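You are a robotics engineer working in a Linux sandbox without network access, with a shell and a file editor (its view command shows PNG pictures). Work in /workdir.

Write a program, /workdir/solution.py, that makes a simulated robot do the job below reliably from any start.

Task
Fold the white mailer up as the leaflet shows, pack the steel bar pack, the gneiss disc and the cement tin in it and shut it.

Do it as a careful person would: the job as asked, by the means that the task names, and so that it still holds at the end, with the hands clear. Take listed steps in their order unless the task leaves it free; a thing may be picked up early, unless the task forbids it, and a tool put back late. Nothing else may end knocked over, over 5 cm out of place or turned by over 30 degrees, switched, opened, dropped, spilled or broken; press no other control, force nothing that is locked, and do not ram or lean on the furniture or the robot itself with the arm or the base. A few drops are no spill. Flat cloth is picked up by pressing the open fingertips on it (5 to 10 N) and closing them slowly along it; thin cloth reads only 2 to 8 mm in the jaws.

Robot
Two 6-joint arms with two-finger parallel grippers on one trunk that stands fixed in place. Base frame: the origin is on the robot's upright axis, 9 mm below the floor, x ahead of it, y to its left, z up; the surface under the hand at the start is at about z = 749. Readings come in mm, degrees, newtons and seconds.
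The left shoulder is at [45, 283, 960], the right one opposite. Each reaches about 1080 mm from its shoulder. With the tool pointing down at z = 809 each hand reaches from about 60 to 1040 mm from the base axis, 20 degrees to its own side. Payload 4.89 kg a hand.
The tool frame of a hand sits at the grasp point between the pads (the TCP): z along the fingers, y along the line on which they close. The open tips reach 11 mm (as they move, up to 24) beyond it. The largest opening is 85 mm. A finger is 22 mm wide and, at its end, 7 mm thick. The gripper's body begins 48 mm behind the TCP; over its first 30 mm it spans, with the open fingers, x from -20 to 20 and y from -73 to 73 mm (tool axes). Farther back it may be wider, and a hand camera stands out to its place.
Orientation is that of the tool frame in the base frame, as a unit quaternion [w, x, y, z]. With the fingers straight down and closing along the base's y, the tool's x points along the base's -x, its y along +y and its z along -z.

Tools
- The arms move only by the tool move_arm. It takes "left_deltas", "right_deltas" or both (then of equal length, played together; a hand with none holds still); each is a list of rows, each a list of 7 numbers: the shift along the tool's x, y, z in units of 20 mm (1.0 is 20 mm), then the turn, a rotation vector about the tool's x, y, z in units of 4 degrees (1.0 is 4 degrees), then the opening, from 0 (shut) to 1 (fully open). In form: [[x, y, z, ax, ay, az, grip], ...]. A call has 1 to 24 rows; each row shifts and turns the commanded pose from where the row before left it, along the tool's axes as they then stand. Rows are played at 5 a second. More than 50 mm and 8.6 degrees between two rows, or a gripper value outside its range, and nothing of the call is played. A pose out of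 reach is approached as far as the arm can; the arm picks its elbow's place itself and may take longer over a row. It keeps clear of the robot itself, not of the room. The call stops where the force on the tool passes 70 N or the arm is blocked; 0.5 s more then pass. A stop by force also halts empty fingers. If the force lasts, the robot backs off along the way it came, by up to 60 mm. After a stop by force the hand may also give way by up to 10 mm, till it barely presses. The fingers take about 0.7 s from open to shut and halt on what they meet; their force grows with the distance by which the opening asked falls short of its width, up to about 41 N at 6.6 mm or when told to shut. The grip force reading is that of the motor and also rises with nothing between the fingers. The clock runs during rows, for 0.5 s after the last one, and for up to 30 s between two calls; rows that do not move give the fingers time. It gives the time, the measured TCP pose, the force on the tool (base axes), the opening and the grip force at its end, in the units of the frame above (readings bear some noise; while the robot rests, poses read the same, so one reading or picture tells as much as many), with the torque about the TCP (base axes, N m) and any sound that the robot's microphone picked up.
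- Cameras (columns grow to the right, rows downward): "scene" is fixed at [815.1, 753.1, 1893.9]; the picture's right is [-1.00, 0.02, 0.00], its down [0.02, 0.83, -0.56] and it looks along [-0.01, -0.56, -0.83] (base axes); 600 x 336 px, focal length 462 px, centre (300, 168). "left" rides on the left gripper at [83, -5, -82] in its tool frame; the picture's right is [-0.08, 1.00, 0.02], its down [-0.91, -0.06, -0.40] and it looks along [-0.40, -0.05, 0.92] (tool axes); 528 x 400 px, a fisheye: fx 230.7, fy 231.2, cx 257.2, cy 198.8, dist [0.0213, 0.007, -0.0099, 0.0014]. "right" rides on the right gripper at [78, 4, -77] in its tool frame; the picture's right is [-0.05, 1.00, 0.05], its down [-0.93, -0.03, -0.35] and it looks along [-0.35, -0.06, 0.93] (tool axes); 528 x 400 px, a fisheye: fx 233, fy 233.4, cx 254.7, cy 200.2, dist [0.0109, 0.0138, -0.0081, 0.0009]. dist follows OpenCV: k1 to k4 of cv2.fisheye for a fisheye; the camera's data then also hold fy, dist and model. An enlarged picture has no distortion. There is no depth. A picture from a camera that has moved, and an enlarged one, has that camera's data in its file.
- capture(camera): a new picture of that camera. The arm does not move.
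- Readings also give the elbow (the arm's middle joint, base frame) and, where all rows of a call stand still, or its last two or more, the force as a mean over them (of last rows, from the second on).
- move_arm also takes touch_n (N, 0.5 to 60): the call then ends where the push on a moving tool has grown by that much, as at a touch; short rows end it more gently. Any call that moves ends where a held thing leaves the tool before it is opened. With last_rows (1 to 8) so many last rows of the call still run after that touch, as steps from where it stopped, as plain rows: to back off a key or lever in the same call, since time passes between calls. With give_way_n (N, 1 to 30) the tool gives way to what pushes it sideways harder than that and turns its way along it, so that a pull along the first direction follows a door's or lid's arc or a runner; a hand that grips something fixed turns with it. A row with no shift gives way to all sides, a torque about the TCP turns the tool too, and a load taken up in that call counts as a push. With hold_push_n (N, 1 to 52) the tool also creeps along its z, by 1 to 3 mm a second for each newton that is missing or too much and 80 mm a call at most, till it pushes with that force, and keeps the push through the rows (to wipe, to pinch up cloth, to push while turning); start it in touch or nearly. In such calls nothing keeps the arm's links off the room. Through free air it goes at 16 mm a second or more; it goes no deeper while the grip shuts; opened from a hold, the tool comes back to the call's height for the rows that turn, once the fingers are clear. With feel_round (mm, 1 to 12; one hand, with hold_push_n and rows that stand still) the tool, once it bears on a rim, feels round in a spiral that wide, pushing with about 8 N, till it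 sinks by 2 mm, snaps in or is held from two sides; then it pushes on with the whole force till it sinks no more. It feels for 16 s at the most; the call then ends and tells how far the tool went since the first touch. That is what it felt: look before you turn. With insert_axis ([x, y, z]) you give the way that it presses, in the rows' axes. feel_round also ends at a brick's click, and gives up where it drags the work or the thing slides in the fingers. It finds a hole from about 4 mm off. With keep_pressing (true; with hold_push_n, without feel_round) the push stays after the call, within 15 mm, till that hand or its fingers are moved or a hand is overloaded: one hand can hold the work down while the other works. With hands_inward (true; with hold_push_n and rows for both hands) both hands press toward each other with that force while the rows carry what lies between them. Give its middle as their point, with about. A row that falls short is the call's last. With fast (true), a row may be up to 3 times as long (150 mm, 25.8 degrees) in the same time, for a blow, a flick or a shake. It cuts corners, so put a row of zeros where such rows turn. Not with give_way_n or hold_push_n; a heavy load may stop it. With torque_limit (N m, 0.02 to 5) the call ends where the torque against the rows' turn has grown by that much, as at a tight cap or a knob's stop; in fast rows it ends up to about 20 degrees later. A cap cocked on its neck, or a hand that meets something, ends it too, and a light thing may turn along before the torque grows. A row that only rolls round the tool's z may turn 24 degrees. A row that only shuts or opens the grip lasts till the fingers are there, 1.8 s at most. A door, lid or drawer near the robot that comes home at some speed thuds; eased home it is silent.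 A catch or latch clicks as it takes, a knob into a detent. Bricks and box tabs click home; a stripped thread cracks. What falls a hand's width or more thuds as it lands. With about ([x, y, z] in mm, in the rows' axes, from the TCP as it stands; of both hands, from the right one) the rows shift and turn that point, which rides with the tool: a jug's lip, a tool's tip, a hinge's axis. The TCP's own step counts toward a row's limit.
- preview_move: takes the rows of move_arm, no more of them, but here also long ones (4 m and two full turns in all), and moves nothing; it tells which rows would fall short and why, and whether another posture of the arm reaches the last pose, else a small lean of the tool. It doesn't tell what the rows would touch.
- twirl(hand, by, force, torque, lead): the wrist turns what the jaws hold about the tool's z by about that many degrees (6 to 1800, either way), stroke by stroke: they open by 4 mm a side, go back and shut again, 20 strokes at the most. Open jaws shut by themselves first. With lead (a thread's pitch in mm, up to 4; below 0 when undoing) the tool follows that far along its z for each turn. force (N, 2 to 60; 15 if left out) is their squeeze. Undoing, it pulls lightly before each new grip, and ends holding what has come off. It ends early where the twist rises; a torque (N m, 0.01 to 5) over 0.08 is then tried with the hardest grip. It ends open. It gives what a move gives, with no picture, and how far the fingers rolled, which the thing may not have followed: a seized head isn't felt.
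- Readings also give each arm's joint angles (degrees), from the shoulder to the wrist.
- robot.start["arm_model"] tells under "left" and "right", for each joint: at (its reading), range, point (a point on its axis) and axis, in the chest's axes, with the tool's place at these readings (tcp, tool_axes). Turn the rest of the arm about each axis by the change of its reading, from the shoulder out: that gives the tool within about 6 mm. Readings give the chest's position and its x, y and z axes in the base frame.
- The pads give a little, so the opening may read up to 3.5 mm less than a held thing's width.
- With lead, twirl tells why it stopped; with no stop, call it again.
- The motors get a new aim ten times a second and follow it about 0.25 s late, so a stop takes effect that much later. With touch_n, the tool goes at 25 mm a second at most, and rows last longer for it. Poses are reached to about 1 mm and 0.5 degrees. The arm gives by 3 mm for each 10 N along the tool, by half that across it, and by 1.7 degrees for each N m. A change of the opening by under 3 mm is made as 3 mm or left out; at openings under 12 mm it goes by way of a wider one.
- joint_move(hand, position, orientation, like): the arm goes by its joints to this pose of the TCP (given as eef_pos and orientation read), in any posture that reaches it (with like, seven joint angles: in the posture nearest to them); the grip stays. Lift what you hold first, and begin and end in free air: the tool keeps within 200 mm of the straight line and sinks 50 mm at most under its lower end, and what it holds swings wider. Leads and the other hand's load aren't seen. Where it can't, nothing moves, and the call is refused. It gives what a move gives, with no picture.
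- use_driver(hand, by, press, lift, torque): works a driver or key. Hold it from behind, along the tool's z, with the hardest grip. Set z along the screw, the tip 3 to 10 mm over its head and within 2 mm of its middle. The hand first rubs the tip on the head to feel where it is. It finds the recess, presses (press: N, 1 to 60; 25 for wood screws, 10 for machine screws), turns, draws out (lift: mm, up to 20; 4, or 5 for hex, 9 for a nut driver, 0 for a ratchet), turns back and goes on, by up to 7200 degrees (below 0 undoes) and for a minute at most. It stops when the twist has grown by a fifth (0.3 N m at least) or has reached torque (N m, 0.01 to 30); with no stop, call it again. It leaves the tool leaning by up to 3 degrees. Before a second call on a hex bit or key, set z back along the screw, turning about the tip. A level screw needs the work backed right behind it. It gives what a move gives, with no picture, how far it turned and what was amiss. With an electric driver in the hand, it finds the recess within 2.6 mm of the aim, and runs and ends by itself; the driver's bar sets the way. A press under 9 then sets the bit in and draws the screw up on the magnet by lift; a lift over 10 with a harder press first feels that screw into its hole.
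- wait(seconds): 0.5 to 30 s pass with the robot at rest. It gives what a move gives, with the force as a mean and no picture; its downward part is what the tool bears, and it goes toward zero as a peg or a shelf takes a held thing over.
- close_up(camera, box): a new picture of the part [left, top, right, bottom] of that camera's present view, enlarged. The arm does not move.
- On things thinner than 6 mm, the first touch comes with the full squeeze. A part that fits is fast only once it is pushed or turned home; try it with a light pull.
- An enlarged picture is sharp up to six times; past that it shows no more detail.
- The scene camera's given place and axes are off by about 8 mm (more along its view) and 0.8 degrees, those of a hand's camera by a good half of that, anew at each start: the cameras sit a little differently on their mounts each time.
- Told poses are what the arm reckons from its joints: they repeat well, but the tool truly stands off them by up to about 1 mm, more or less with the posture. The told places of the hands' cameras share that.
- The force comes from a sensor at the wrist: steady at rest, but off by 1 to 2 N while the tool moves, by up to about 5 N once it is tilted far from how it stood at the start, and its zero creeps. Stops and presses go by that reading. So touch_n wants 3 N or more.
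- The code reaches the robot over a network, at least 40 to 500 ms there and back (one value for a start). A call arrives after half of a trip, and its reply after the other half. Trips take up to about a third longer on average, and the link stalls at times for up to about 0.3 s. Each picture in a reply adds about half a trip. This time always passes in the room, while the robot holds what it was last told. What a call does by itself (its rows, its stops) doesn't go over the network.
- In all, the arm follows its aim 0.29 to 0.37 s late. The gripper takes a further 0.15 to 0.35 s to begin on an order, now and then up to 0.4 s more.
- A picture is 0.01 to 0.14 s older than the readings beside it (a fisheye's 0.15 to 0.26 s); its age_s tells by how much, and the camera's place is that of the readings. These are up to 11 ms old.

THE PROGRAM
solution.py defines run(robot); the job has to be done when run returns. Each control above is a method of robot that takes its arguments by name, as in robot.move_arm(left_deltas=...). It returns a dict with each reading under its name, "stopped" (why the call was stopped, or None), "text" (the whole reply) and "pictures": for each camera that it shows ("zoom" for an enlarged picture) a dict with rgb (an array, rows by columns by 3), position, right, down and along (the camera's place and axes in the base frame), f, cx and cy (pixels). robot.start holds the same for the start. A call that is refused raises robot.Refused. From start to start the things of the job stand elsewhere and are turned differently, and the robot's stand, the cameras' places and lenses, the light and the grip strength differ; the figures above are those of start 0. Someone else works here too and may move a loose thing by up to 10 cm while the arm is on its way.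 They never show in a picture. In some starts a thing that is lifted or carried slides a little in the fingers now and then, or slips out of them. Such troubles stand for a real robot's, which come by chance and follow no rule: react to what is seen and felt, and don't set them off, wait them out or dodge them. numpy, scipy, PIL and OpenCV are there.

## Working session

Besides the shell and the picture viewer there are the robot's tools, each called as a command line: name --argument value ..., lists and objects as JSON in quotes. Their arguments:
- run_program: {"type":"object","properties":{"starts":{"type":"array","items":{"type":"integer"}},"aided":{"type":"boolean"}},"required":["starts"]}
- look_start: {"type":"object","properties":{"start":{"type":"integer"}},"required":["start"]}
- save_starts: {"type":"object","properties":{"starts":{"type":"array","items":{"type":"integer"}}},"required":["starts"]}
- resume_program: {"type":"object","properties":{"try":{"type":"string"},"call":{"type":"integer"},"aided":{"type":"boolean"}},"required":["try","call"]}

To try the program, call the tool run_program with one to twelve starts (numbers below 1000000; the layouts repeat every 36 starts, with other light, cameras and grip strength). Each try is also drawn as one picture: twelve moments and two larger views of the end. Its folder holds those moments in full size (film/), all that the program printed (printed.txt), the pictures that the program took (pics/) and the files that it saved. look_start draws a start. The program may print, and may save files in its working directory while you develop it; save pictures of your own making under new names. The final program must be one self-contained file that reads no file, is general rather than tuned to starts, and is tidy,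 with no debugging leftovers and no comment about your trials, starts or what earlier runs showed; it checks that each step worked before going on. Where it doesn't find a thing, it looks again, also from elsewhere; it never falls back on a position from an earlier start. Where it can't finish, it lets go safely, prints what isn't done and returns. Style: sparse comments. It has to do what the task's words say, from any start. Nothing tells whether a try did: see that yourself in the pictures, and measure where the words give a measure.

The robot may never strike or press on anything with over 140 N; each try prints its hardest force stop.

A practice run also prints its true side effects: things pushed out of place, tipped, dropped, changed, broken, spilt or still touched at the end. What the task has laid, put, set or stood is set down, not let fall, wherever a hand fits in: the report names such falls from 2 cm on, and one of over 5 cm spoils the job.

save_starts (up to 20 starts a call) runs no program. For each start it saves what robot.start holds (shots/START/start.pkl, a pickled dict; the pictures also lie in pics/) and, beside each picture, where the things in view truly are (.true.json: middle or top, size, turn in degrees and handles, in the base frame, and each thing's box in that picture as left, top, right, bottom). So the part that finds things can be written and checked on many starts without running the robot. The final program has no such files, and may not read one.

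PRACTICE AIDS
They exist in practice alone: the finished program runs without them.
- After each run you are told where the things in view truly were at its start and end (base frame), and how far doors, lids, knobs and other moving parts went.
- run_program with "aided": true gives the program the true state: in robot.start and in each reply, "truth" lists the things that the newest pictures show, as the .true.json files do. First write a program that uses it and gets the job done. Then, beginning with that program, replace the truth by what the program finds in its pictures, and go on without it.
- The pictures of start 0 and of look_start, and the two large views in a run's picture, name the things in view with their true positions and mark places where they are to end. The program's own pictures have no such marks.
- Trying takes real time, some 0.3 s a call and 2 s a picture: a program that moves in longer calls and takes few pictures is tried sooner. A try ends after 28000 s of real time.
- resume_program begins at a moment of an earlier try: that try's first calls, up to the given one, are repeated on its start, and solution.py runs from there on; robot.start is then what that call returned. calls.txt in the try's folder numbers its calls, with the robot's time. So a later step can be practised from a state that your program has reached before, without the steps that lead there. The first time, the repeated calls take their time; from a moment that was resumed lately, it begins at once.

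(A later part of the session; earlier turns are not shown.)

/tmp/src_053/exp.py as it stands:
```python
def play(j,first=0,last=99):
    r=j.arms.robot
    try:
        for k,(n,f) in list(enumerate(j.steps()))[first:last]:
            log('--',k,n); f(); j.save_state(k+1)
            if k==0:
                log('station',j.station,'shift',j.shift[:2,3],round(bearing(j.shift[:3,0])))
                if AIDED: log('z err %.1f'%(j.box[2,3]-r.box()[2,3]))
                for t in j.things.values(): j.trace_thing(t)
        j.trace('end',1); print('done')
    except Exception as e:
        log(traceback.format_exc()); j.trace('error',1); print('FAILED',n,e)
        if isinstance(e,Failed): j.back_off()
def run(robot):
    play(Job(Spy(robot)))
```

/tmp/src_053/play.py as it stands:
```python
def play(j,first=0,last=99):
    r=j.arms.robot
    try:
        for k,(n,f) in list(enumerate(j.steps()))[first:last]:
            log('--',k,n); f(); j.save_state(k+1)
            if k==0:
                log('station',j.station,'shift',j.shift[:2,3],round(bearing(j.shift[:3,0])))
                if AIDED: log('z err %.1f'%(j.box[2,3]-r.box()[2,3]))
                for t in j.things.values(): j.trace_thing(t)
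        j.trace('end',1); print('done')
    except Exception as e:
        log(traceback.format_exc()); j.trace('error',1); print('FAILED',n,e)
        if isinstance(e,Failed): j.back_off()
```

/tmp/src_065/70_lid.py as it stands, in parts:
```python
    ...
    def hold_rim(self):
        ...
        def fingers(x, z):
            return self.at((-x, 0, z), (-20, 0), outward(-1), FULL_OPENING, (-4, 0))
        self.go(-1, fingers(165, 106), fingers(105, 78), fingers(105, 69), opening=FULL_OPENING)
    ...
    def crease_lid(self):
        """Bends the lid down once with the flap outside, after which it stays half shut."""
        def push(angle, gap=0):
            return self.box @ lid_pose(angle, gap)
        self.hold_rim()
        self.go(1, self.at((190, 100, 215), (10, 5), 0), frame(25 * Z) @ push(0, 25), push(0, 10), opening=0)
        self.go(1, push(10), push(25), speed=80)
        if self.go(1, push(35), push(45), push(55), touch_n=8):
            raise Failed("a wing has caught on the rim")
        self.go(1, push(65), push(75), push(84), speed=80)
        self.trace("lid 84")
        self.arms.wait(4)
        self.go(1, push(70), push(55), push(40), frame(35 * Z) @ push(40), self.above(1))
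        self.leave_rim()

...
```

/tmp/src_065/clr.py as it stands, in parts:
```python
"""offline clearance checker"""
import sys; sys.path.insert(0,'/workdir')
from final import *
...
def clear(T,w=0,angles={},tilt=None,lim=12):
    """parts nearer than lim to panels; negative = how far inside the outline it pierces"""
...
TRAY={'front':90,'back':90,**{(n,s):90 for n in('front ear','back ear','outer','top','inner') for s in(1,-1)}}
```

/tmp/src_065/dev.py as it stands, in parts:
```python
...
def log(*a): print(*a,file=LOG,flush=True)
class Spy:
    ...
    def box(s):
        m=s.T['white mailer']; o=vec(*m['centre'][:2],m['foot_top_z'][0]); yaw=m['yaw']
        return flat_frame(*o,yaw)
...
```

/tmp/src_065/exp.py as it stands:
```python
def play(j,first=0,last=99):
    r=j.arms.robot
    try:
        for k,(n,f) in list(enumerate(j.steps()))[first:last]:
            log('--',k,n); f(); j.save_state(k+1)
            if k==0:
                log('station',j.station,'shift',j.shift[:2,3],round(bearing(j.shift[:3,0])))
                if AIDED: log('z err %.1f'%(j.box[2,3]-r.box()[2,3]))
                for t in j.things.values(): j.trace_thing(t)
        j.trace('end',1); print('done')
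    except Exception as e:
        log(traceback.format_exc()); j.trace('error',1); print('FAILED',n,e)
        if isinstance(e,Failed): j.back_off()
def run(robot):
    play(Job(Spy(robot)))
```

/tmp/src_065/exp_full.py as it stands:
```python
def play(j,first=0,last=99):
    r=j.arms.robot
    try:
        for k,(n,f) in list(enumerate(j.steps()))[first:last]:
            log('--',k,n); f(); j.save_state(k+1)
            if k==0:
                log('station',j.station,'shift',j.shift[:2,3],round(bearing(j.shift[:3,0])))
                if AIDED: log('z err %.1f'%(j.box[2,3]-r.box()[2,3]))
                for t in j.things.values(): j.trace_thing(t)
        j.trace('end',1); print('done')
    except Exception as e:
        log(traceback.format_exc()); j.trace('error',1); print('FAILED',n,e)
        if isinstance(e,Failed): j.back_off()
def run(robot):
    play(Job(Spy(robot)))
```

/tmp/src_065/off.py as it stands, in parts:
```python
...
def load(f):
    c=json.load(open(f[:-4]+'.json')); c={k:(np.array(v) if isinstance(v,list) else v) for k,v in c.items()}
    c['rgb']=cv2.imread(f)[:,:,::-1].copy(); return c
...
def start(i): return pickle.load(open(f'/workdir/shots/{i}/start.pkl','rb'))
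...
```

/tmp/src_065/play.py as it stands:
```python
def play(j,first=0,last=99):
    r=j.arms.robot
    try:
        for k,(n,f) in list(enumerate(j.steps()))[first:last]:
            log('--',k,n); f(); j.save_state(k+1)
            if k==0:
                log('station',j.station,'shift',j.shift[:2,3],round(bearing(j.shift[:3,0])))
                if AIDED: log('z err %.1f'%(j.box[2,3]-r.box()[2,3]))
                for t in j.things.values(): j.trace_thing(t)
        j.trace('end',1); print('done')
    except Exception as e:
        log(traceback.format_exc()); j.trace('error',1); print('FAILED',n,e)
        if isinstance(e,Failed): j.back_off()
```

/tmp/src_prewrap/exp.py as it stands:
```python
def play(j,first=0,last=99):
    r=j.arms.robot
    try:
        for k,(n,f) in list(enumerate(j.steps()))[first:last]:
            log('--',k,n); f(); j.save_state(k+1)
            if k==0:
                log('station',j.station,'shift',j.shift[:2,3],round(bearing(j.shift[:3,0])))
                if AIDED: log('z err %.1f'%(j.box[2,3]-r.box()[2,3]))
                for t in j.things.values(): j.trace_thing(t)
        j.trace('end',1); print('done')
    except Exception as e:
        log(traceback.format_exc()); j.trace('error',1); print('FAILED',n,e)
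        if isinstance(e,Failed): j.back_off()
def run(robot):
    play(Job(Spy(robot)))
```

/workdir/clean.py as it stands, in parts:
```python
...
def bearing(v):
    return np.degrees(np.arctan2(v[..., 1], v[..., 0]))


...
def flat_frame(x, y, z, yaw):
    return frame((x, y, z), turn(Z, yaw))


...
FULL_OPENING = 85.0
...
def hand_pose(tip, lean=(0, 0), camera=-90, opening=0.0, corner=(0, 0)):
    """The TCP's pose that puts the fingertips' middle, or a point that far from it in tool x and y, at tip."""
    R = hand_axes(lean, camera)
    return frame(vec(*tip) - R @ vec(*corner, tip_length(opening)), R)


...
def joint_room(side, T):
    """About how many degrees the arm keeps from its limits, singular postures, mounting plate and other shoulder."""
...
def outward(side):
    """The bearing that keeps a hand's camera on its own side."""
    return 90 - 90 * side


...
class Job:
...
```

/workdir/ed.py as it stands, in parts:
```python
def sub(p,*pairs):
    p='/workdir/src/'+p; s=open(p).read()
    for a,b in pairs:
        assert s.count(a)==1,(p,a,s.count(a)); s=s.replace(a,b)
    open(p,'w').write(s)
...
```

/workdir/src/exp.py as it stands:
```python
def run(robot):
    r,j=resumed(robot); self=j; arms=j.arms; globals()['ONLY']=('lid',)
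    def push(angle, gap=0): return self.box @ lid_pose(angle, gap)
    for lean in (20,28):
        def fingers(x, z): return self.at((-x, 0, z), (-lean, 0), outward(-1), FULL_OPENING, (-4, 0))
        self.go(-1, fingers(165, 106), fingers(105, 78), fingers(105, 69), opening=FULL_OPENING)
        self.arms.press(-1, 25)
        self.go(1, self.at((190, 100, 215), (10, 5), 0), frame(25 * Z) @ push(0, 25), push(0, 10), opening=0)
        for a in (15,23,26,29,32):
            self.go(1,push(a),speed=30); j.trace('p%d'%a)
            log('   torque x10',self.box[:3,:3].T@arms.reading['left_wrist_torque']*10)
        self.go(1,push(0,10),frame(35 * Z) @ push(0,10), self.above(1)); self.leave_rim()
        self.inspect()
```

```bash
cd /workdir && python3 - <<'E'
import sys; sys.path.insert(0,'/workdir')
from ed import *
sub('70_lid.py',("(-20, 0), outward(-1), FULL_OPENING","(-28, 0), outward(-1), FULL_OPENING"),("a wing has caught on the rim","the lid has caught on something"))
E
cp src/exp_full.py src/exp.py; echo "STATE=None" > src/state.py; ./build.sh; cat src/mock_fold.py; sed -n 1,67p src/clr.py; timeout 500 python3 src/mock_fold.py 2>&1 | cut -c1-200 | tail -40
```

```text
import sys; sys.path[:0]=['/workdir/src']
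from mock import *
for i in (map(int,sys.argv[1:]) if sys.argv[1:] else range(36)):
    j=job(i); W=j.work_place()
    j.box=W; j.arms.aim={h:j.aside(h) for h in HAND}; j.arms.rec=[]
    do_steps(j,2,10); do_steps(j,13,99)
    print('%2d'%i,'yaw %.0f u %.0f'%(xyyaw(W)[3],j.station),xyyaw(j.shift)[[0,1,3]],'%.0f %.0f'%(blank_room(W),tray_room(j.box)),j.hand_for(back_room,1),j.hand_for(front_room,-1),bad(j,4)[:330],plate(j),stand(j),armarm(j))
"""offline clearance checker"""
import sys; sys.path.insert(0,'/workdir')
from final import *
def boxpts(x,y,d,st=3):
    g=[np.linspace(a,b,max(2,int(abs(b-a)/st)+1)) for a,b in(x,y,d)]
    return np.stack(np.meshgrid(*g),-1).reshape(-1,3)
def parts(w):
    t=tip_length(w); P={}
    def add(n,p,z0): p=p.copy(); p[:,2]=z0-p[:,2]; P[n]=np.r_[P.get(n,np.zeros((0,3))),p]
    for s in(1,-1):
        add('pad%+d'%s,boxpts((-11,11),(s*w/2,s*(w/2+7)),(0,37),2),t)
        add('bak%+d'%s,boxpts((-7.5,7.5),(s*(w/2+7),s*(w/2+13)),(6,45),2),t)
        d0=24-t
        for d in np.arange(40+d0,103,3):
            y=np.interp(d,(40+d0,50+d0,87,103),(w/2+15,w/2+31,62+w*.03,50+w*.2))
            add('link%+d'%s,boxpts((-20,20),(s*(0 if d>72 else w/2*(72-d)/(32-d0)),s*y),(d,d)),24)
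    a=np.linspace(0,360,60)
    for d in np.arange(105,320,5): add('body',np.c_[42*cos(a),42*sin(a),0*a+d],24)
    add('conn',boxpts((-55,-40),(-12,12),(105,145)),24)
    add('cam',boxpts((62,102),(-20,20),(88,128)),24); add('cam',boxpts((40,70),(-10,10),(120,160)),24)
    return P
def dist(poly,q):
    poly=np.array(poly,float); a=poly; e=np.roll(poly,-1,0)-a
    r=q[:,None,:2]-a; t=np.clip((r*e).sum(-1)/(e*e).sum(-1),0,1); d=np.linalg.norm(r-t[...,None]*e,axis=-1).min(1)
    cr=((a[:,1]>q[:,None,1])!=(a[:,1]+e[:,1]>q[:,None,1]))&(q[:,None,0]<a[:,0]+e[:,0]*(q[:,None,1]-a[:,1])/(e[:,1]+1e-12))
    d=np.where(cr.sum(1)%2==1,-d,d); h=abs(q[:,2]-1.5)-1.5
    return np.where((d<0)&(h<0),d,np.hypot(np.maximum(d,0),np.maximum(h,0)))
def clear(T,w=0,angles={},tilt=None,lim=12):
    """parts nearer than lim to panels; negative = how far inside the outline it pierces"""
    F=panel_frames(angles); out=[]
    for n,p in parts(w).items():
        p=apply(T,p)
        if p[:,2].min()<lim/2 and not n.startswith(('pad','bak')): out.append('%s/table %.0f'%(n,p[:,2].min()))
        for k,(_,_,_,poly) in PANELS.items():
            M=F[k] if tilt is None else tilt@F[k]
            q=apply(np.linalg.inv(M),p); q=q[abs(q[:,2]-1.5)<lim+2]
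            if len(q):
                d=dist(poly,q).min()
                if d<lim: out.append('%s/%s %.0f'%(n,k if isinstance(k,str) else k[0]+'%+d'%k[1],d))
    return ', '.join(out)
def between(A,wa,B,wb):
    from scipy.spatial import cKDTree
    return min((cKDTree(apply(A,p)).query(apply(B,q)[::3])[0].min().round(),n,m) for n,p in parts(wa).items() for m,q in parts(wb).items())
def seesaw(a,edge=-80):
    R=turn(X,a); p=vec(0,edge,0); return frame(p-R@p,R)
def arm_points(side,T):
    m=vec(1,-side,1); z=T[:3,2]*m; wr=T[:3,3]*m-242.1*z-vec(60,420,960)
    hd=bearing(wr)+np.degrees(np.arcsin(133.9/np.hypot(*wr[:2]))); out=vec(cos(hd),sin(hd),0); ac=np.cross(Z,out); link=unit(np.cross(z,ac))
    e=wr-100*link; r,h=e@out,e[2]
    el=np.degrees(np.arccos(np.clip((r*r+h*h-425**2-392.3**2)/(2*425*392.3),-1,1)))
    sh=np.degrees(np.arctan2(r,h)-np.arctan2(392.3*sin(el),425+392.3*cos(el)))
    E=425*(sin(sh)*out+cos(sh)*Z); w1=e+127*ac
    caps={'w3':(wr-20*z,wr+100*z,40),'w2':(e-20*link,wr,40),'w1':(w1+45*ac,e,42),'wb':(w1,w1,58),'fore':(E-7*ac,w1,40),'elbow':(E-20*ac,E-150*ac,58),'upper':(-138*ac,E-138*ac,52)}
    return {k:((a+vec(60,420,960))*m,(b+vec(60,420,960))*m,r) for k,(a,b,r) in caps.items()}
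def armclear(side,box,T,angles={},lim=25):
    F=panel_frames(angles); out=[]
    for n,(a,b,r) in arm_points(side,box@T).items():
        p=apply(np.linalg.inv(box),np.linspace(a,b,40))
        for k,(_,_,_,poly) in PANELS.items():
            d=max(dist(poly,apply(np.linalg.inv(F[k]),p)).min(),0)-r
            if d<lim: out.append('%s/%s %.0f'%(n,k if isinstance(k,str) else k[0]+'%+d'%k[1],d))
        if p[:,2].min()-r<lim and n[0]=='w': out.append('%s/table %.0f'%(n,p[:,2].min()-r))
    return ', '.join(out)
def armarm(box,A,B):
    P=arm_points(1,box@A); Q=arm_points(-1,box@B)
    return min((np.linalg.norm(np.linspace(a,b,30)[:,None]-np.linspace(c,d,30),axis=-1).min().round()-r-q,n,m) for n,(a,b,r) in P.items() for m,(c,d,q) in Q.items())
TRAY={'front':90,'back':90,**{(n,s):90 for n in('front ear','back ear','outer','top','inner') for s in(1,-1)}}
Traceback (most recent call last):
  File "/workdir/src/mock_fold.py", line 7, in <module>
    print('%2d'%i,'yaw %.0f u %.0f'%(xyyaw(W)[3],j.station),xyyaw(j.shift)[[0,1,3]],'%.0f %.0f'%(blank_room(W),tray_room(j.box)),j.hand_for(back_room,1),j.hand_for(front_room,-1),bad(j,4)[:330],plate(
                                                                                                                                                                                   ~~~^^^^^
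  File "/workdir/src/mock.py", line 59, in bad
    R=rooms(j); return ' '.join('%s %.0f'%(k,R[k]) for k in sorted(R,key=R.get) if R[k]<lim)
  File "/workdir/src/mock.py", line 54, in rooms
    m=room_parts(h,P[h]).min(1)
numpy.exceptions.AxisError: axis 1 is out of bounds for array of dimension 1
```

```bash
cd /workdir && sed -n 44,60p src/mock.py | cut -c1-200; cat > /tmp/d.py <<'E'
import sys,glob,pickle; sys.path[:0]=['/workdir/src']
from clr import *
R={}
for f in sorted(glob.glob('/workdir/runs/0[456]*/state_15.pkl')):
    b=pickle.load(open(f,'rb'))['box']; s=int(f.split('start')[1].split('/')[0])%36
    R[s]=[round(float(min(joint_room(-1,b@hand_pose((-x,0,z),(-l,0),180,85,(-4,0))) for x,z in((165,106),(105,55),(165,110))))) for l in(20,28)]
print(len(R),sorted(R.items(),key=lambda k:k[1][1])[:8])
for l in (20,28):
  for lid in (0,20,40,55,70,84):
    print(l,lid,clear(hand_pose((-105,0,66),(-l,0),180,85,(-4,0)),85,TRAY|{('wing',1):94,('wing',-1):94,'flap':49,'lid':lid},lim=9).replace('pad+1/outer-1','').replace('pad-1/outer-1','')[-210:])
E
python3 /tmp/d.py
```

```text
        for h in moved:
            m=joint_room(h,P[h]).min(); k=(n,l,HAND[h][0]); R[k]=min(R.get(k,99),m)
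    return R
import inspect
exec(inspect.getsource(joint_room).replace('def joint_room','def room_parts').replace('np.minimum.reduce([elbow - 15,','np.array([np.where(elbow>15,elbow-15,810.3-np.hypot(r,h)),'))
PN=['far','near','shoulder','pitch','swing','roll','plate','other']
def rooms(j):
    R={}
    for n,l,P,moved in j.arms.rec:
        for h in moved:
            m=room_parts(h,P[h]).min(1)
            for q,x in zip(PN,m):
                k='%s:%d%s/%s'%(n[:9],l,HAND[h][0],q); R[k]=min(R.get(k,99),x)
    return R
def bad(j,lim=2): 
    R=rooms(j); return ' '.join('%s %.0f'%(k,R[k]) for k in sorted(R,key=R.get) if R[k]<lim)
def sim_place(j,out):
32 [(7, [26, 25]), (35, [27, 26]), (2, [26, 26]), (29, [28, 28]), (27, [29, 29]), (30, [37, 38]), (14, [47, 44]), (11, [48, 44])]
20 0 pad+1/back ear-1 6, pad+1/wing-1 6,  2, pad+1/top-1 1, pad+1/inner-1 4, bak+1/outer-1 8, bak+1/top-1 7, pad-1/front ear-1 6,  2, pad-1/top-1 1, pad-1/inner-1 4, bak-1/outer-1 8, bak-1/top-1 7, conn/wing-1 7
20 20 ad+1/wing-1 6,  2, pad+1/top-1 1, pad+1/inner-1 4, bak+1/outer-1 8, bak+1/top-1 7, pad-1/front ear-1 6,  2, pad-1/top-1 1, pad-1/inner-1 4, bak-1/outer-1 8, bak-1/top-1 7, conn/lid 7, conn/flap 5, conn/wing-1 4
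20 40 pad+1/lid 8, pad+1/back ear-1 6, pad+1/wing-1 6,  2, pad+1/top-1 1, pad+1/inner-1 4, bak+1/outer-1 8, bak+1/top-1 7, pad-1/front ear-1 6,  2, pad-1/top-1 1, pad-1/inner-1 4, bak-1/outer-1 8, bak-1/top-1 7
20 55 pad+1/lid 7, pad+1/back ear-1 6, pad+1/wing-1 5,  2, pad+1/top-1 1, pad+1/inner-1 4, bak+1/outer-1 8, bak+1/top-1 7, pad-1/front ear-1 6,  2, pad-1/top-1 1, pad-1/inner-1 4, bak-1/outer-1 8, bak-1/top-1 7
20 70 7, pad+1/back ear-1 6, pad+1/wing-1 5,  2, pad+1/top-1 1, pad+1/inner-1 4, bak+1/outer-1 8, bak+1/top-1 7, pad-1/front ear-1 6, pad-1/wing-1 7,  2, pad-1/top-1 1, pad-1/inner-1 4, bak-1/outer-1 8, bak-1/top-1 7
20 84  ear-1 6, pad+1/wing-1 6,  2, pad+1/top-1 1, pad+1/inner-1 4, bak+1/outer-1 8, bak+1/top-1 7, pad-1/lid 8, pad-1/front ear-1 6, pad-1/wing-1 6,  2, pad-1/top-1 1, pad-1/inner-1 4, bak-1/outer-1 8, bak-1/top-1 7
28 0 pad+1/back ear-1 6, pad+1/wing-1 7,  2, pad+1/top-1 1, pad+1/inner-1 5, bak+1/outer-1 8, bak+1/top-1 7, pad-1/front ear-1 6,  2, pad-1/top-1 1, pad-1/inner-1 5, bak-1/outer-1 8, bak-1/top-1 7
28 20 pad+1/back ear-1 6, pad+1/wing-1 6,  2, pad+1/top-1 1, pad+1/inner-1 5, bak+1/outer-1 8, bak+1/top-1 7, pad-1/front ear-1 6,  2, pad-1/top-1 1, pad-1/inner-1 5, bak-1/outer-1 8, bak-1/top-1 7
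28 40 pad+1/lid 8, pad+1/back ear-1 6, pad+1/wing-1 6,  2, pad+1/top-1 1, pad+1/inner-1 5, bak+1/outer-1 8, bak+1/top-1 7, pad-1/front ear-1 6,  2, pad-1/top-1 1, pad-1/inner-1 5, bak-1/outer-1 8, bak-1/top-1 7
28 55 pad+1/lid 7, pad+1/back ear-1 6, pad+1/wing-1 6,  2, pad+1/top-1 1, pad+1/inner-1 5, bak+1/outer-1 8, bak+1/top-1 7, pad-1/front ear-1 6,  2, pad-1/top-1 1, pad-1/inner-1 5, bak-1/outer-1 8, bak-1/top-1 7
28 70 7, pad+1/back ear-1 6, pad+1/wing-1 6,  2, pad+1/top-1 1, pad+1/inner-1 5, bak+1/outer-1 8, bak+1/top-1 7, pad-1/front ear-1 6, pad-1/wing-1 8,  2, pad-1/top-1 1, pad-1/inner-1 5, bak-1/outer-1 8, bak-1/top-1 7
28 84  ear-1 6, pad+1/wing-1 6,  2, pad+1/top-1 1, pad+1/inner-1 5, bak+1/outer-1 8, bak+1/top-1 7, pad-1/lid 8, pad-1/front ear-1 6, pad-1/wing-1 6,  2, pad-1/top-1 1, pad-1/inner-1 5, bak-1/outer-1 8, bak-1/top-1 7
```

```bash
cd /workdir && cat src/play.py > src/exp_stress.py && cat >> src/exp_stress.py <<'E'
def run(robot):
    j=Job(Spy(robot)); rng=np.random.default_rng(int(abs(sum(robot.start['left_eef_pos']))*100)+int(robot.start['pictures']['left']['rgb'].sum()))
    bias=flat_frame(*rng.choice([-2,2],2),0,rng.choice([-.5,.5])); log('bias',bias[:2,3],bearing(bias[:3,0])); real=j.locate
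    def locate(*a):
        ok=real(*a)
        if ok: j.box=j.box@bias
        return ok
    j.locate=locate
    play(j)
E
cp src/exp_stress.py src/exp.py; ./build.sh
```

```text
(no output)
```

run_program --starts '[252,253,254,255,256,257,258,259,260,261,262,263]' --aided true

```text
start 252: the program ran to its end; ended at 776 s after 416 calls; force stops 0; side effects: none; picture: runs/069_start252/film.png
truly, at the start (base frame, mm): white mailer middle [732.0, 113.0, 751.0], turned -128.0 degrees; steel bar pack middle [1037.0, 122.0, 758.0], turned 152.0 degrees; white mailer inside top [735.0, 111.0, 752.0], turned -128.0 degrees; gneiss disc middle [630.0, -230.0, 759.0], turned 66.0 degrees; cement tin middle [521.0, -98.0, 758.0], turned 52.0 degrees; white mailer left front ear middle [737.0, 270.0, 751.0], turned to -0.0 degrees (shut 90.0, open 0.0); white mailer front wall middle [659.0, 170.0, 751.0], turned to 0.0 degrees (shut 90.0, open 0.0); white mailer left outer wall middle [815.0, 220.0, 751.0], turned to 0.0 degrees (shut 90.0, open 0.0); white mailer left wall top middle [836.0, 248.0, 751.0], turned to 0.0 degrees (shut 90.0, open 0.0); white mailer left inner wall middle [857.0, 275.0, 751.0], turned to 0.0 degrees (shut 90.0, open 0.0); white mailer right front ear middle [582.0, 69.0, 751.0], turned to -0.0 degrees (shut 90.0, open 0.0); white mailer left back ear middle [883.0, 158.0, 751.0], turned to 0.0 degrees (shut 90.0, open 0.0); white mailer right lid wing middle [808.0, -91.0, 751.0], turned to 0.0 degrees (shut 90.0, open 0.0); white mailer right outer wall middle [649.0, 7.0, 751.0], turned to 0.0 degrees (shut 90.0, open 0.0); white mailer right inner wall middle [607.0, -48.0, 751.0], turned to 0.0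 degrees (shut 90.0, open 0.0); white mailer right back ear middle [727.0, -44.0, 751.0], turned to 0.0 degrees (shut 90.0, open 0.0)
truly, at the end (base frame, mm): white mailer left wall top middle [736.0, 149.0, 814.0], turned to 90.5 degrees (shut 90.0, open 0.0); white mailer right wall top middle [636.0, -24.0, 814.0], turned to 83.0 degrees (shut 90.0, open 0.0); white mailer left outer wall middle [738.0, 152.0, 783.0], turned to 89.6 degrees (shut 90.0, open 0.0); white mailer right outer wall middle [634.0, -27.0, 783.0], turned to 89.6 degrees (shut 90.0, open 0.0); white mailer right inner wall middle [637.0, -21.0, 784.0], turned to 96.3 degrees (shut 90.0, open 0.0); white mailer left inner wall middle [734.0, 146.0, 783.0], turned to 88.9 degrees (shut 90.0, open 0.0); white mailer left lid wing middle [731.0, 139.0, 788.0], turned to 96.4 degrees (shut 90.0, open 0.0); white mailer right lid wing middle [641.0, -16.0, 788.0], turned to 93.9 degrees (shut 90.0, open 0.0); white mailer lid middle [686.0, 62.0, 811.0], turned to 91.2 degrees (shut 90.0, open 0.0); white mailer front wall middle [632.0, 94.0, 782.0], turned to 89.3 degrees (shut 90.0, open 0.0); white mailer tuck flap middle [635.0, 92.0, 781.0], turned to 88.4 degrees (shut 90.0, open 0.0); white mailer back wall middle [739.0, 32.0, 782.0], turned to 91.0 degrees (shut 90.0, open 0.0)
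truly, parts that move: white mailer left front ear turns from 90 (shut) to 0 (open) degrees: -0 at the start, -27.7 to 164.7 on the way, 89.5 at the end; white mailer front wall turns from 90 (shut) to 0 (open) degrees: 0 at the start, -4.1 to 146.4 on the way, 89.3 at the end; white mailer left outer wall turns from 90 (shut) to 0 (open) degrees: 0 at the start, 0 to 90.5 on the way, 89.6 at the end; white mailer left wall top turns from 90 (shut) to 0 (open) degrees: 0 at the start, 0 to 98.4 on the way, 90.5 at the end; white mailer left inner wall turns from 90 (shut) to 0 (open) degrees: 0 at the start, 0 to 120 on the way, 88.9 at the end; white mailer right front ear turns from 90 (shut) to 0 (open) degrees: -0 at the start, -27.7 to 157.2 on the way, 89.6 at the end; white mailer left back ear turns from 90 (shut) to 0 (open) degrees: 0 at the start, -14.2 to 156.4 on the way, 89.5 at the end; white mailer right lid wing turns from 90 (shut) to 0 (open) degrees: 0 at the start, 0 to 159.4 on the way, 93.9 at the end
done

start 253: the program ran to its end; ended at 795 s after 391 calls; force stops 0; side effects: none; picture: runs/069_start253/film.png
truly, at the start (base frame, mm): white mailer middle [706.0, 129.0, 745.0], turned -124.0 degrees; steel bar pack middle [457.0, -246.0, 752.0], turned -174.0 degrees; white mailer inside top [710.0, 127.0, 746.0], turned -124.0 degrees; gneiss disc middle [957.0, 282.0, 753.0], turned 22.0 degrees; cement tin middle [787.0, -160.0, 753.0], turned 102.0 degrees; white mailer front wall middle [630.0, 182.0, 745.0], turned to 0.0 degrees (shut 90.0, open 0.0); white mailer right lid wing middle [794.0, -71.0, 745.0], turned to 0.0 degrees (shut 90.0, open 0.0); white mailer left front ear middle [703.0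, 286.0, 745.0], turned to -0.0 degrees (shut 90.0, open 0.0); white mailer right back ear middle [710.0, -28.0, 745.0], turned to 0.0 degrees (shut 90.0, open 0.0); leaflet middle [1026.0, -223.0, 876.0], turned -134.0 degrees; white mailer right inner wall middle [591.0, -39.0, 745.0], turned to 0.0 degrees (shut 90.0, open 0.0); white mailer left outer wall middle [783.0, 241.0, 745.0], turned to 0.0 degrees (shut 90.0, open 0.0); white mailer right front ear middle [559.0, 76.0, 745.0], turned to -0.0 degrees (shut 90.0, open 0.0); white mailer left wall top middle [802.0, 270.0, 745.0], turned to 0.0 degrees (shut 90.0, open 0.0); white mailer right wall top middle [610.0, -11.0, 745.0], turned to 0.0 degrees (shut 90.0, open 0.0); white mailer left inner wall middle [822.0, 298.0, 745.0], turned to 0.0 degrees (shut 90.0, open 0.0)
truly, at the end (base frame, mm): white mailer right wall top middle [636.0, 25.0, 808.0], turned to 92.7 degrees (shut 90.0, open 0.0); white mailer left wall top middle [731.0, 201.0, 808.0], turned to 82.1 degrees (shut 90.0, open 0.0); white mailer right outer wall middle [634.0, 22.0, 777.0], turned to 89.6 degrees (shut 90.0, open 0.0); white mailer right inner wall middle [638.0, 28.0, 777.0], turned to 86.6 degrees (shut 90.0, open 0.0); white mailer right lid wing middle [641.0, 34.0, 782.0], turned to 96.0 degrees (shut 90.0, open 0.0); white mailer left outer wall middle [733.0, 204.0, 777.0], turned to 89.6 degrees (shut 90.0, open 0.0); white mailer left inner wall middle [729.0, 198.0, 778.0], turned to 97.2 degrees (shut 90.0, open 0.0); white mailer left lid wing middle [727.0, 192.0, 782.0], turned to 94.3 degrees (shut 90.0, open 0.0); white mailer lid middle [684.0, 113.0, 806.0], turned to 91.0 degrees (shut 90.0, open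 0.0); white mailer front wall middle [629.0, 142.0, 776.0], turned to 89.2 degrees (shut 90.0, open 0.0)
truly, parts that move: white mailer front wall turns from 90 (shut) to 0 (open) degrees: 0 at the start, -4.2 to 144 on the way, 89.2 at the end; white mailer right lid wing turns from 90 (shut) to 0 (open) degrees: 0 at the start, 0 to 163.1 on the way, 96 at the end; white mailer left front ear turns from 90 (shut) to 0 (open) degrees: -0 at the start, -21.1 to 161 on the way, 89.5 at the end; white mailer right back ear turns from 90 (shut) to 0 (open) degrees: 0 at the start, -14.1 to 156.1 on the way, 89.6 at the end; white mailer right inner wall turns from 90 (shut) to 0 (open) degrees: 0 at the start, 0 to 119.4 on the way, 86.6 at the end; white mailer left outer wall turns from 90 (shut) to 0 (open) degrees: 0 at the start, 0 to 90.4 on the way, 89.6 at the end; white mailer right front ear turns from 90 (shut) to 0 (open) degrees: -0 at the start, -21.1 to 162.1 on the way, 89.6 at the end; white mailer left wall top turns from 90 (shut) to 0 (open) degrees: 0 at the start, 0 to 96.1 on the way, 82.1 at the end
done

start 254: the program ran to its end; ended at 932 s after 463 calls; force stops 0; side effects: none; picture: runs/069_start254/film.png
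truly, at the start (base frame, mm): white mailer middle [677.0, 435.0, 746.0], turned 139.0 degrees; steel bar pack middle [639.0, 37.0, 753.0], turned 94.0 degrees; white mailer inside top [675.0, 432.0, 748.0], turned 139.0 degrees; gneiss disc middle [692.0, 694.0, 754.0], turned 26.0 degrees; cement tin middle [570.0, 91.0, 754.0], turned -160.0 degrees; white mailer right back ear middle [521.0, 449.0, 746.0], turned to 0.0 degrees (shut 90.0, open 0.0); white mailer right wall top middle [549.0, 546.0, 746.0], turned to 0.0 degrees (shut 90.0, open 0.0); white mailer right inner wall middle [523.0, 569.0, 746.0], turned to 0.0 degrees (shut 90.0, open 0.0); white mailer right outer wall middle [576.0, 524.0, 746.0], turned to 0.0 degrees (shut 90.0, open 0.0); white mailer right lid wing middle [469.0, 371.0, 746.0], turned to 0.0 degrees (shut 90.0, open 0.0); white mailer right front ear middle [641.0, 588.0, 746.0], turned to -0.0 degrees (shut 90.0, open 0.0); white mailer back wall middle [616.0, 365.0, 746.0], turned to -0.0 degrees (shut 90.0, open 0.0); white mailer lid middle [557.0, 296.0, 746.0], turned to -0.0 degrees (shut 90.0, open 0.0); white mailer front wall middle [738.0, 505.0, 746.0], turned to 0.0 degrees (shut 90.0, open 0.0); white mailer tuck flap middle [499.0, 229.0, 746.0], turned to -0.0 degrees (shut 90.0, open 0.0); white mailer left back ear middle [714.0, 282.0, 746.0], turned to 0.0 degrees (shut 90.0, open 0.0)
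truly, at the end (base frame, mm): white mailer right wall top middle [465.0, 34.0, 809.0], turned to 92.8 degrees (shut 90.0, open 0.0); white mailer left wall top middle [483.0, 233.0, 809.0], turned to 85.7 degrees (shut 90.0, open 0.0); white mailer right outer wall middle [464.0, 30.0, 778.0], turned to 89.6 degrees (shut 90.0, open 0.0); white mailer left outer wall middle [483.0, 236.0, 778.0], turned to 89.6 degrees (shut 90.0, open 0.0); white mailer right lid wing middle [466.0, 43.0, 783.0], turned to 93.0 degrees (shut 90.0, open 0.0); white mailer right inner wall middle [465.0, 37.0, 778.0], turned to 86.5 degrees (shut 90.0, open 0.0); white mailer left inner wall middle [482.0, 229.0, 779.0], turned to 93.7 degrees (shut 90.0, open 0.0); white mailer left lid wing middle [482.0, 223.0, 783.0], turned to 94.9 degrees (shut 90.0, open 0.0); white mailer lid middle [474.0, 133.0, 807.0], turned to 91.0 degrees (shut 90.0, open 0.0); white mailer front wall middle [412.0, 139.0, 777.0], turned to 89.2 degrees (shut 90.0, open 0.0); white mailer tuck flap middle [415.0, 139.0, 776.0], turned to 88.6 degrees (shut 90.0, open 0.0); white mailer back wall middle [534.0, 128.0, 778.0], turned to 91.2 degrees (shut 90.0, open 0.0)
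truly, parts that move: white mailer right back ear turns from 90 (shut) to 0 (open) degrees: 0 at the start, -14.8 to 154 on the way, 89.5 at the end; white mailer right wall top turns from 90 (shut) to 0 (open) degrees: 0 at the start, 0 to 99.1 on the way, 92.8 at the end; white mailer right inner wall turns from 90 (shut) to 0 (open) degrees: 0 at the start, 0 to 119.8 on the way, 86.5 at the end; white mailer right outer wall turns from 90 (shut) to 0 (open) degrees: 0 at the start, 0 to 90.4 on the way, 89.6 at the end; white mailer right lid wing turns from 90 (shut) to 0 (open) degrees: 0 at the start, 0 to 160.3 on the way, 93 at the end; white mailer right front ear turns from 90 (shut) to 0 (open) degrees: -0 at the start, -21 to 163.3 on the way, 89.5 at the end; white mailer back wall turns from 90 (shut) to 0 (open) degrees: -0 at the start, -0 to 142 on the way, 91.2 at the end; white mailer lid turns from 90 (shut) to 0 (open) degrees: -0 at the start, -5.8 to 91 on the way, 91 at the end
done

start 255: the program ran to its end; ended at 748 s after 380 calls; force stops 0; side effects: none; picture: runs/069_start255/film.png
truly, at the start (base frame, mm): white mailer middle [708.0, 96.0, 736.0], turned -131.0 degrees; steel bar pack middle [418.0, -184.0, 742.0], turned 171.0 degrees; white mailer inside top [711.0, 93.0, 738.0], turned -131.0 degrees; gneiss disc middle [506.0, -109.0, 743.0], turned -150.0 degrees; cement tin middle [865.0, 309.0, 744.0], turned -147.0 degrees; white mailer front wall middle [638.0, 157.0, 736.0], turned to 0.0 degrees (shut 90.0, open 0.0); white mailer left front ear middle [723.0, 252.0, 736.0], turned to -0.0 degrees (shut 90.0, open 0.0); white mailer right front ear middle [555.0, 60.0, 736.0], turned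 to -0.0 degrees (shut 90.0, open 0.0); white mailer right inner wall middle [574.0, -58.0, 736.0], turned to 0.0 degrees (shut 90.0, open 0.0); white mailer right wall top middle [597.0, -32.0, 736.0], turned to 0.0 degrees (shut 90.0, open 0.0); white mailer left outer wall middle [797.0, 198.0, 736.0], turned to 0.0 degrees (shut 90.0, open 0.0); white mailer right outer wall middle [620.0, -6.0, 736.0], turned to 0.0 degrees (shut 90.0, open 0.0); white mailer right back ear middle [694.0, -61.0, 736.0], turned to 0.0 degrees (shut 90.0, open 0.0); white mailer left wall top middle [820.0, 224.0, 736.0], turned to 0.0 degrees (shut 90.0, open 0.0); white mailer left inner wall middle [842.0, 250.0, 736.0], turned to 0.0 degrees (shut 90.0, open 0.0); white mailer right lid wing middle [772.0, -113.0, 736.0], turned to 0.0 degrees (shut 90.0, open 0.0)
truly, at the end (base frame, mm): white mailer right wall top middle [633.0, 14.0, 799.0], turned to 89.2 degrees (shut 90.0, open 0.0); white mailer left wall top middle [753.0, 175.0, 799.0], turned to 86.8 degrees (shut 90.0, open 0.0); white mailer right outer wall middle [631.0, 11.0, 768.0], turned to 89.6 degrees (shut 90.0, open 0.0); white mailer left outer wall middle [755.0, 177.0, 768.0], turned to 89.6 degrees (shut 90.0, open 0.0); white mailer right inner wall middle [636.0, 17.0, 768.0], turned to 90.2 degrees (shut 90.0, open 0.0); white mailer right lid wing middle [640.0, 22.0, 773.0], turned to 95.5 degrees (shut 90.0, open 0.0); white mailer left inner wall middle [751.0, 172.0, 768.0], turned to 92.6 degrees (shut 90.0, open 0.0); white mailer left lid wing middle [747.0, 166.0, 773.0], turned to 95.5 degrees (shut 90.0, open 0.0); white mailer lid middle [693.0, 94.0, 797.0], turned to 91.0 degrees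 (shut 90.0, open 0.0); white mailer front wall middle [643.0, 132.0, 767.0], turned to 89.2 degrees (shut 90.0, open 0.0); white mailer tuck flap middle [646.0, 130.0, 766.0], turned to 88.6 degrees (shut 90.0, open 0.0); white mailer back wall middle [742.0, 58.0, 768.0], turned to 91.2 degrees (shut 90.0, open 0.0)
truly, parts that move: white mailer front wall turns from 90 (shut) to 0 (open) degrees: 0 at the start, -4 to 145.8 on the way, 89.2 at the end; white mailer left front ear turns from 90 (shut) to 0 (open) degrees: -0 at the start, -25.9 to 161 on the way, 89.5 at the end; white mailer right front ear turns from 90 (shut) to 0 (open) degrees: -0 at the start, -25.9 to 164.6 on the way, 89.6 at the end; white mailer right inner wall turns from 90 (shut) to 0 (open) degrees: 0 at the start, 0 to 120.3 on the way, 90.2 at the end; white mailer right wall top turns from 90 (shut) to 0 (open) degrees: 0 at the start, 0 to 99.1 on the way, 89.2 at the end; white mailer left outer wall turns from 90 (shut) to 0 (open) degrees: 0 at the start, 0 to 90.4 on the way, 89.6 at the end; white mailer right outer wall turns from 90 (shut) to 0 (open) degrees: 0 at the start, 0 to 90.4 on the way, 89.6 at the end; white mailer right back ear turns from 90 (shut) to 0 (open) degrees: 0 at the start, -15 to 153 on the way, 89.5 at the end
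done

start 256: the program ran to its end; ended at 728 s after 379 calls; force stops 0; side effects: none; picture: runs/069_start256/film.png
truly, at the start (base frame, mm): white mailer middle [685.0, 149.0, 732.0], turned -104.0 degrees; steel bar pack middle [554.0, -121.0, 739.0], turned -49.0 degrees; white mailer inside top [689.0, 148.0, 733.0], turned -104.0 degrees; gneiss disc middle [402.0, -180.0, 740.0], turned -117.0 degrees; cement tin middle [974.0, 421.0, 740.0], turned 23.0 degrees; white mailer right inner wall middle [634.0, -49.0, 732.0], turned to 0.0 degrees (shut 90.0, open 0.0); white mailer right wall top middle [642.0, -16.0, 732.0], turned to 0.0 degrees (shut 90.0, open 0.0); white mailer right front ear middle [564.0, 48.0, 732.0], turned to -0.0 degrees (shut 90.0, open 0.0); white mailer right outer wall middle [651.0, 18.0, 732.0], turned to 0.0 degrees (shut 90.0, open 0.0); white mailer left front ear middle [628.0, 295.0, 732.0], turned to -0.0 degrees (shut 90.0, open 0.0); white mailer left inner wall middle [736.0, 347.0, 732.0], turned to 0.0 degrees (shut 90.0, open 0.0); white mailer left wall top middle [727.0, 313.0, 732.0], turned to 0.0 degrees (shut 90.0, open 0.0); white mailer left outer wall middle [719.0, 280.0, 732.0], turned to 0.0 degrees (shut 90.0, open 0.0); white mailer right back ear middle [742.0, 3.0, 732.0], turned to 0.0 degrees (shut 90.0, open 0.0); white mailer left back ear middle [806.0, 249.0, 732.0], turned to 0.0 degrees (shut 90.0, open 0.0); white mailer front wall middle [595.0, 172.0, 732.0], turned to 0.0 degrees (shut 90.0, open 0.0)
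truly, at the end (base frame, mm): white mailer left wall top middle [724.0, 239.0, 795.0], turned to 93.7 degrees (shut 90.0, open 0.0); white mailer right wall top middle [628.0, 64.0, 796.0], turned to 81.1 degrees (shut 90.0, open 0.0); white mailer left outer wall middle [726.0, 242.0, 764.0], turned to 89.6 degrees (shut 90.0, open 0.0); white mailer left lid wing middle [719.0, 230.0, 769.0], turned to 94.5 degrees (shut 90.0, open 0.0); white mailer left inner wall middle [722.0, 236.0, 764.0], turned to 85.7 degrees (shut 90.0, open 0.0); white mailer right outer wall middle [626.0, 61.0, 764.0], turned to 89.6 degrees (shut 90.0, open 0.0); white mailer right inner wall middle [629.0, 67.0, 765.0], turned to 98.2 degrees (shut 90.0, open 0.0); white mailer right lid wing middle [633.0, 72.0, 769.0], turned to 94.1 degrees (shut 90.0, open 0.0); white mailer lid middle [676.0, 151.0, 793.0], turned to 91.0 degrees (shut 90.0, open 0.0); white mailer front wall middle [622.0, 181.0, 763.0], turned to 89.2 degrees (shut 90.0, open 0.0); white mailer back wall middle [729.0, 122.0, 764.0], turned to 91.2 degrees (shut 90.0, open 0.0)
truly, parts that move: white mailer right inner wall turns from 90 (shut) to 0 (open) degrees: 0 at the start, 0 to 119.9 on the way, 98.2 at the end; white mailer right wall top turns from 90 (shut) to 0 (open) degrees: 0 at the start, 0 to 98.8 on the way, 81.1 at the end; white mailer right front ear turns from 90 (shut) to 0 (open) degrees: -0 at the start, -39.5 to 155.9 on the way, 89.6 at the end; white mailer right outer wall turns from 90 (shut) to 0 (open) degrees: 0 at the start, 0 to 90.4 on the way, 89.6 at the end; white mailer left front ear turns from 90 (shut) to 0 (open) degrees: -0 at the start, -39.5 to 160.1 on the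 way, 89.5 at the end; white mailer left inner wall turns from 90 (shut) to 0 (open) degrees: 0 at the start, 0 to 110.8 on the way, 85.7 at the end; white mailer left wall top turns from 90 (shut) to 0 (open) degrees: 0 at the start, 0 to 98.9 on the way, 93.7 at the end; white mailer left outer wall turns from 90 (shut) to 0 (open) degrees: 0 at the start, 0 to 90.4 on the way, 89.6 at the end
done

start 257: the program ran to its end; ended at 916 s after 444 calls; force stops 0; side effects: none; picture: runs/069_start257/film.png
truly, at the start (base frame, mm): white mailer middle [702.0, 41.0, 733.0], turned 177.0 degrees; steel bar pack middle [640.0, -328.0, 741.0], turned 179.0 degrees; white mailer inside top [702.0, 37.0, 735.0], turned 177.0 degrees; gneiss disc middle [461.0, -104.0, 740.0], turned 91.0 degrees; cement tin middle [906.0, 480.0, 741.0], turned 123.0 degrees; white mailer tuck flap middle [690.0, -231.0, 733.0], turned to -0.0 degrees (shut 90.0, open 0.0); white mailer right lid wing middle [578.0, -138.0, 733.0], turned to 0.0 degrees (shut 90.0, open 0.0); white mailer lid middle [694.0, -143.0, 733.0], turned to -0.0 degrees (shut 90.0, open 0.0); white mailer left lid wing middle [809.0, -149.0, 733.0], turned to 0.0 degrees (shut 90.0, open 0.0); white mailer right front ear middle [579.0, 139.0, 733.0], turned to -0.0 degrees (shut 90.0, open 0.0); white mailer back wall middle [698.0, -52.0, 733.0], turned to -0.0 degrees (shut 90.0, open 0.0); white mailer front wall middle [707.0, 134.0, 733.0], turned to 0.0 degrees (shut 90.0, open 0.0); white mailer right back ear middle [571.0, -44.0, 733.0], turned to 0.0 degrees (shut 90.0, open 0.0); white mailer left back ear middle [825.0, -56.0, 733.0], turned to 0.0 degrees (shut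 90.0, open 0.0); white mailer right outer wall middle [568.0, 48.0, 733.0], turned to 0.0 degrees (shut 90.0, open 0.0); white mailer right wall top middle [533.0, 49.0, 733.0], turned to 0.0 degrees (shut 90.0, open 0.0)
truly, at the end (base frame, mm): white mailer left wall top middle [651.0, 144.0, 796.0], turned to 93.7 degrees (shut 90.0, open 0.0); white mailer right wall top middle [564.0, -36.0, 797.0], turned to 81.4 degrees (shut 90.0, open 0.0); white mailer left outer wall middle [653.0, 147.0, 765.0], turned to 89.6 degrees (shut 90.0, open 0.0); white mailer right outer wall middle [563.0, -39.0, 765.0], turned to 89.6 degrees (shut 90.0, open 0.0); white mailer left lid wing middle [647.0, 135.0, 770.0], turned to 95.8 degrees (shut 90.0, open 0.0); white mailer left inner wall middle [650.0, 141.0, 765.0], turned to 85.6 degrees (shut 90.0, open 0.0); white mailer right inner wall middle [566.0, -33.0, 766.0], turned to 97.9 degrees (shut 90.0, open 0.0); white mailer lid middle [608.0, 54.0, 794.0], turned to 91.2 degrees (shut 90.0, open 0.0); white mailer front wall middle [552.0, 81.0, 764.0], turned to 89.3 degrees (shut 90.0, open 0.0); white mailer back wall middle [663.0, 28.0, 765.0], turned to 91.0 degrees (shut 90.0, open 0.0)
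truly, parts that move: white mailer tuck flap turns from 90 (shut) to 0 (open) degrees: -0 at the start, -1 to 106.9 on the way, 88.4 at the end; white mailer right lid wing turns from 90 (shut) to 0 (open) degrees: 0 at the start, 0 to 159.6 on the way, 94.2 at the end; white mailer lid turns from 90 (shut) to 0 (open) degrees: -0 at the start, -5.6 to 91.2 on the way, 91.2 at the end; white mailer left lid wing turns from 90 (shut) to 0 (open) degrees: 0 at the start, 0 to 162.3 on the way, 95.8 at the end; white mailer right front ear turns from 90 (shut) to 0 (open) degrees: -0 at the start, -26.5 to 156.4 on the way, 89.6 at the end; white mailer back wall turns from 90 (shut) to 0 (open) degrees: -0 at the start, -0.7 to 142.6 on the way, 91 at the end; white mailer front wall turns from 90 (shut) to 0 (open) degrees: 0 at the start, -4.1 to 146 on the way, 89.3 at the end; white mailer right back ear turns from 90 (shut) to 0 (open) degrees: 0 at the start, -17.5 to 155.3 on the way, 89.5 at the end
done

start 258: the program ran to its end; ended at 875 s after 460 calls; force stops 0; side effects: none; picture: runs/069_start258/film.png
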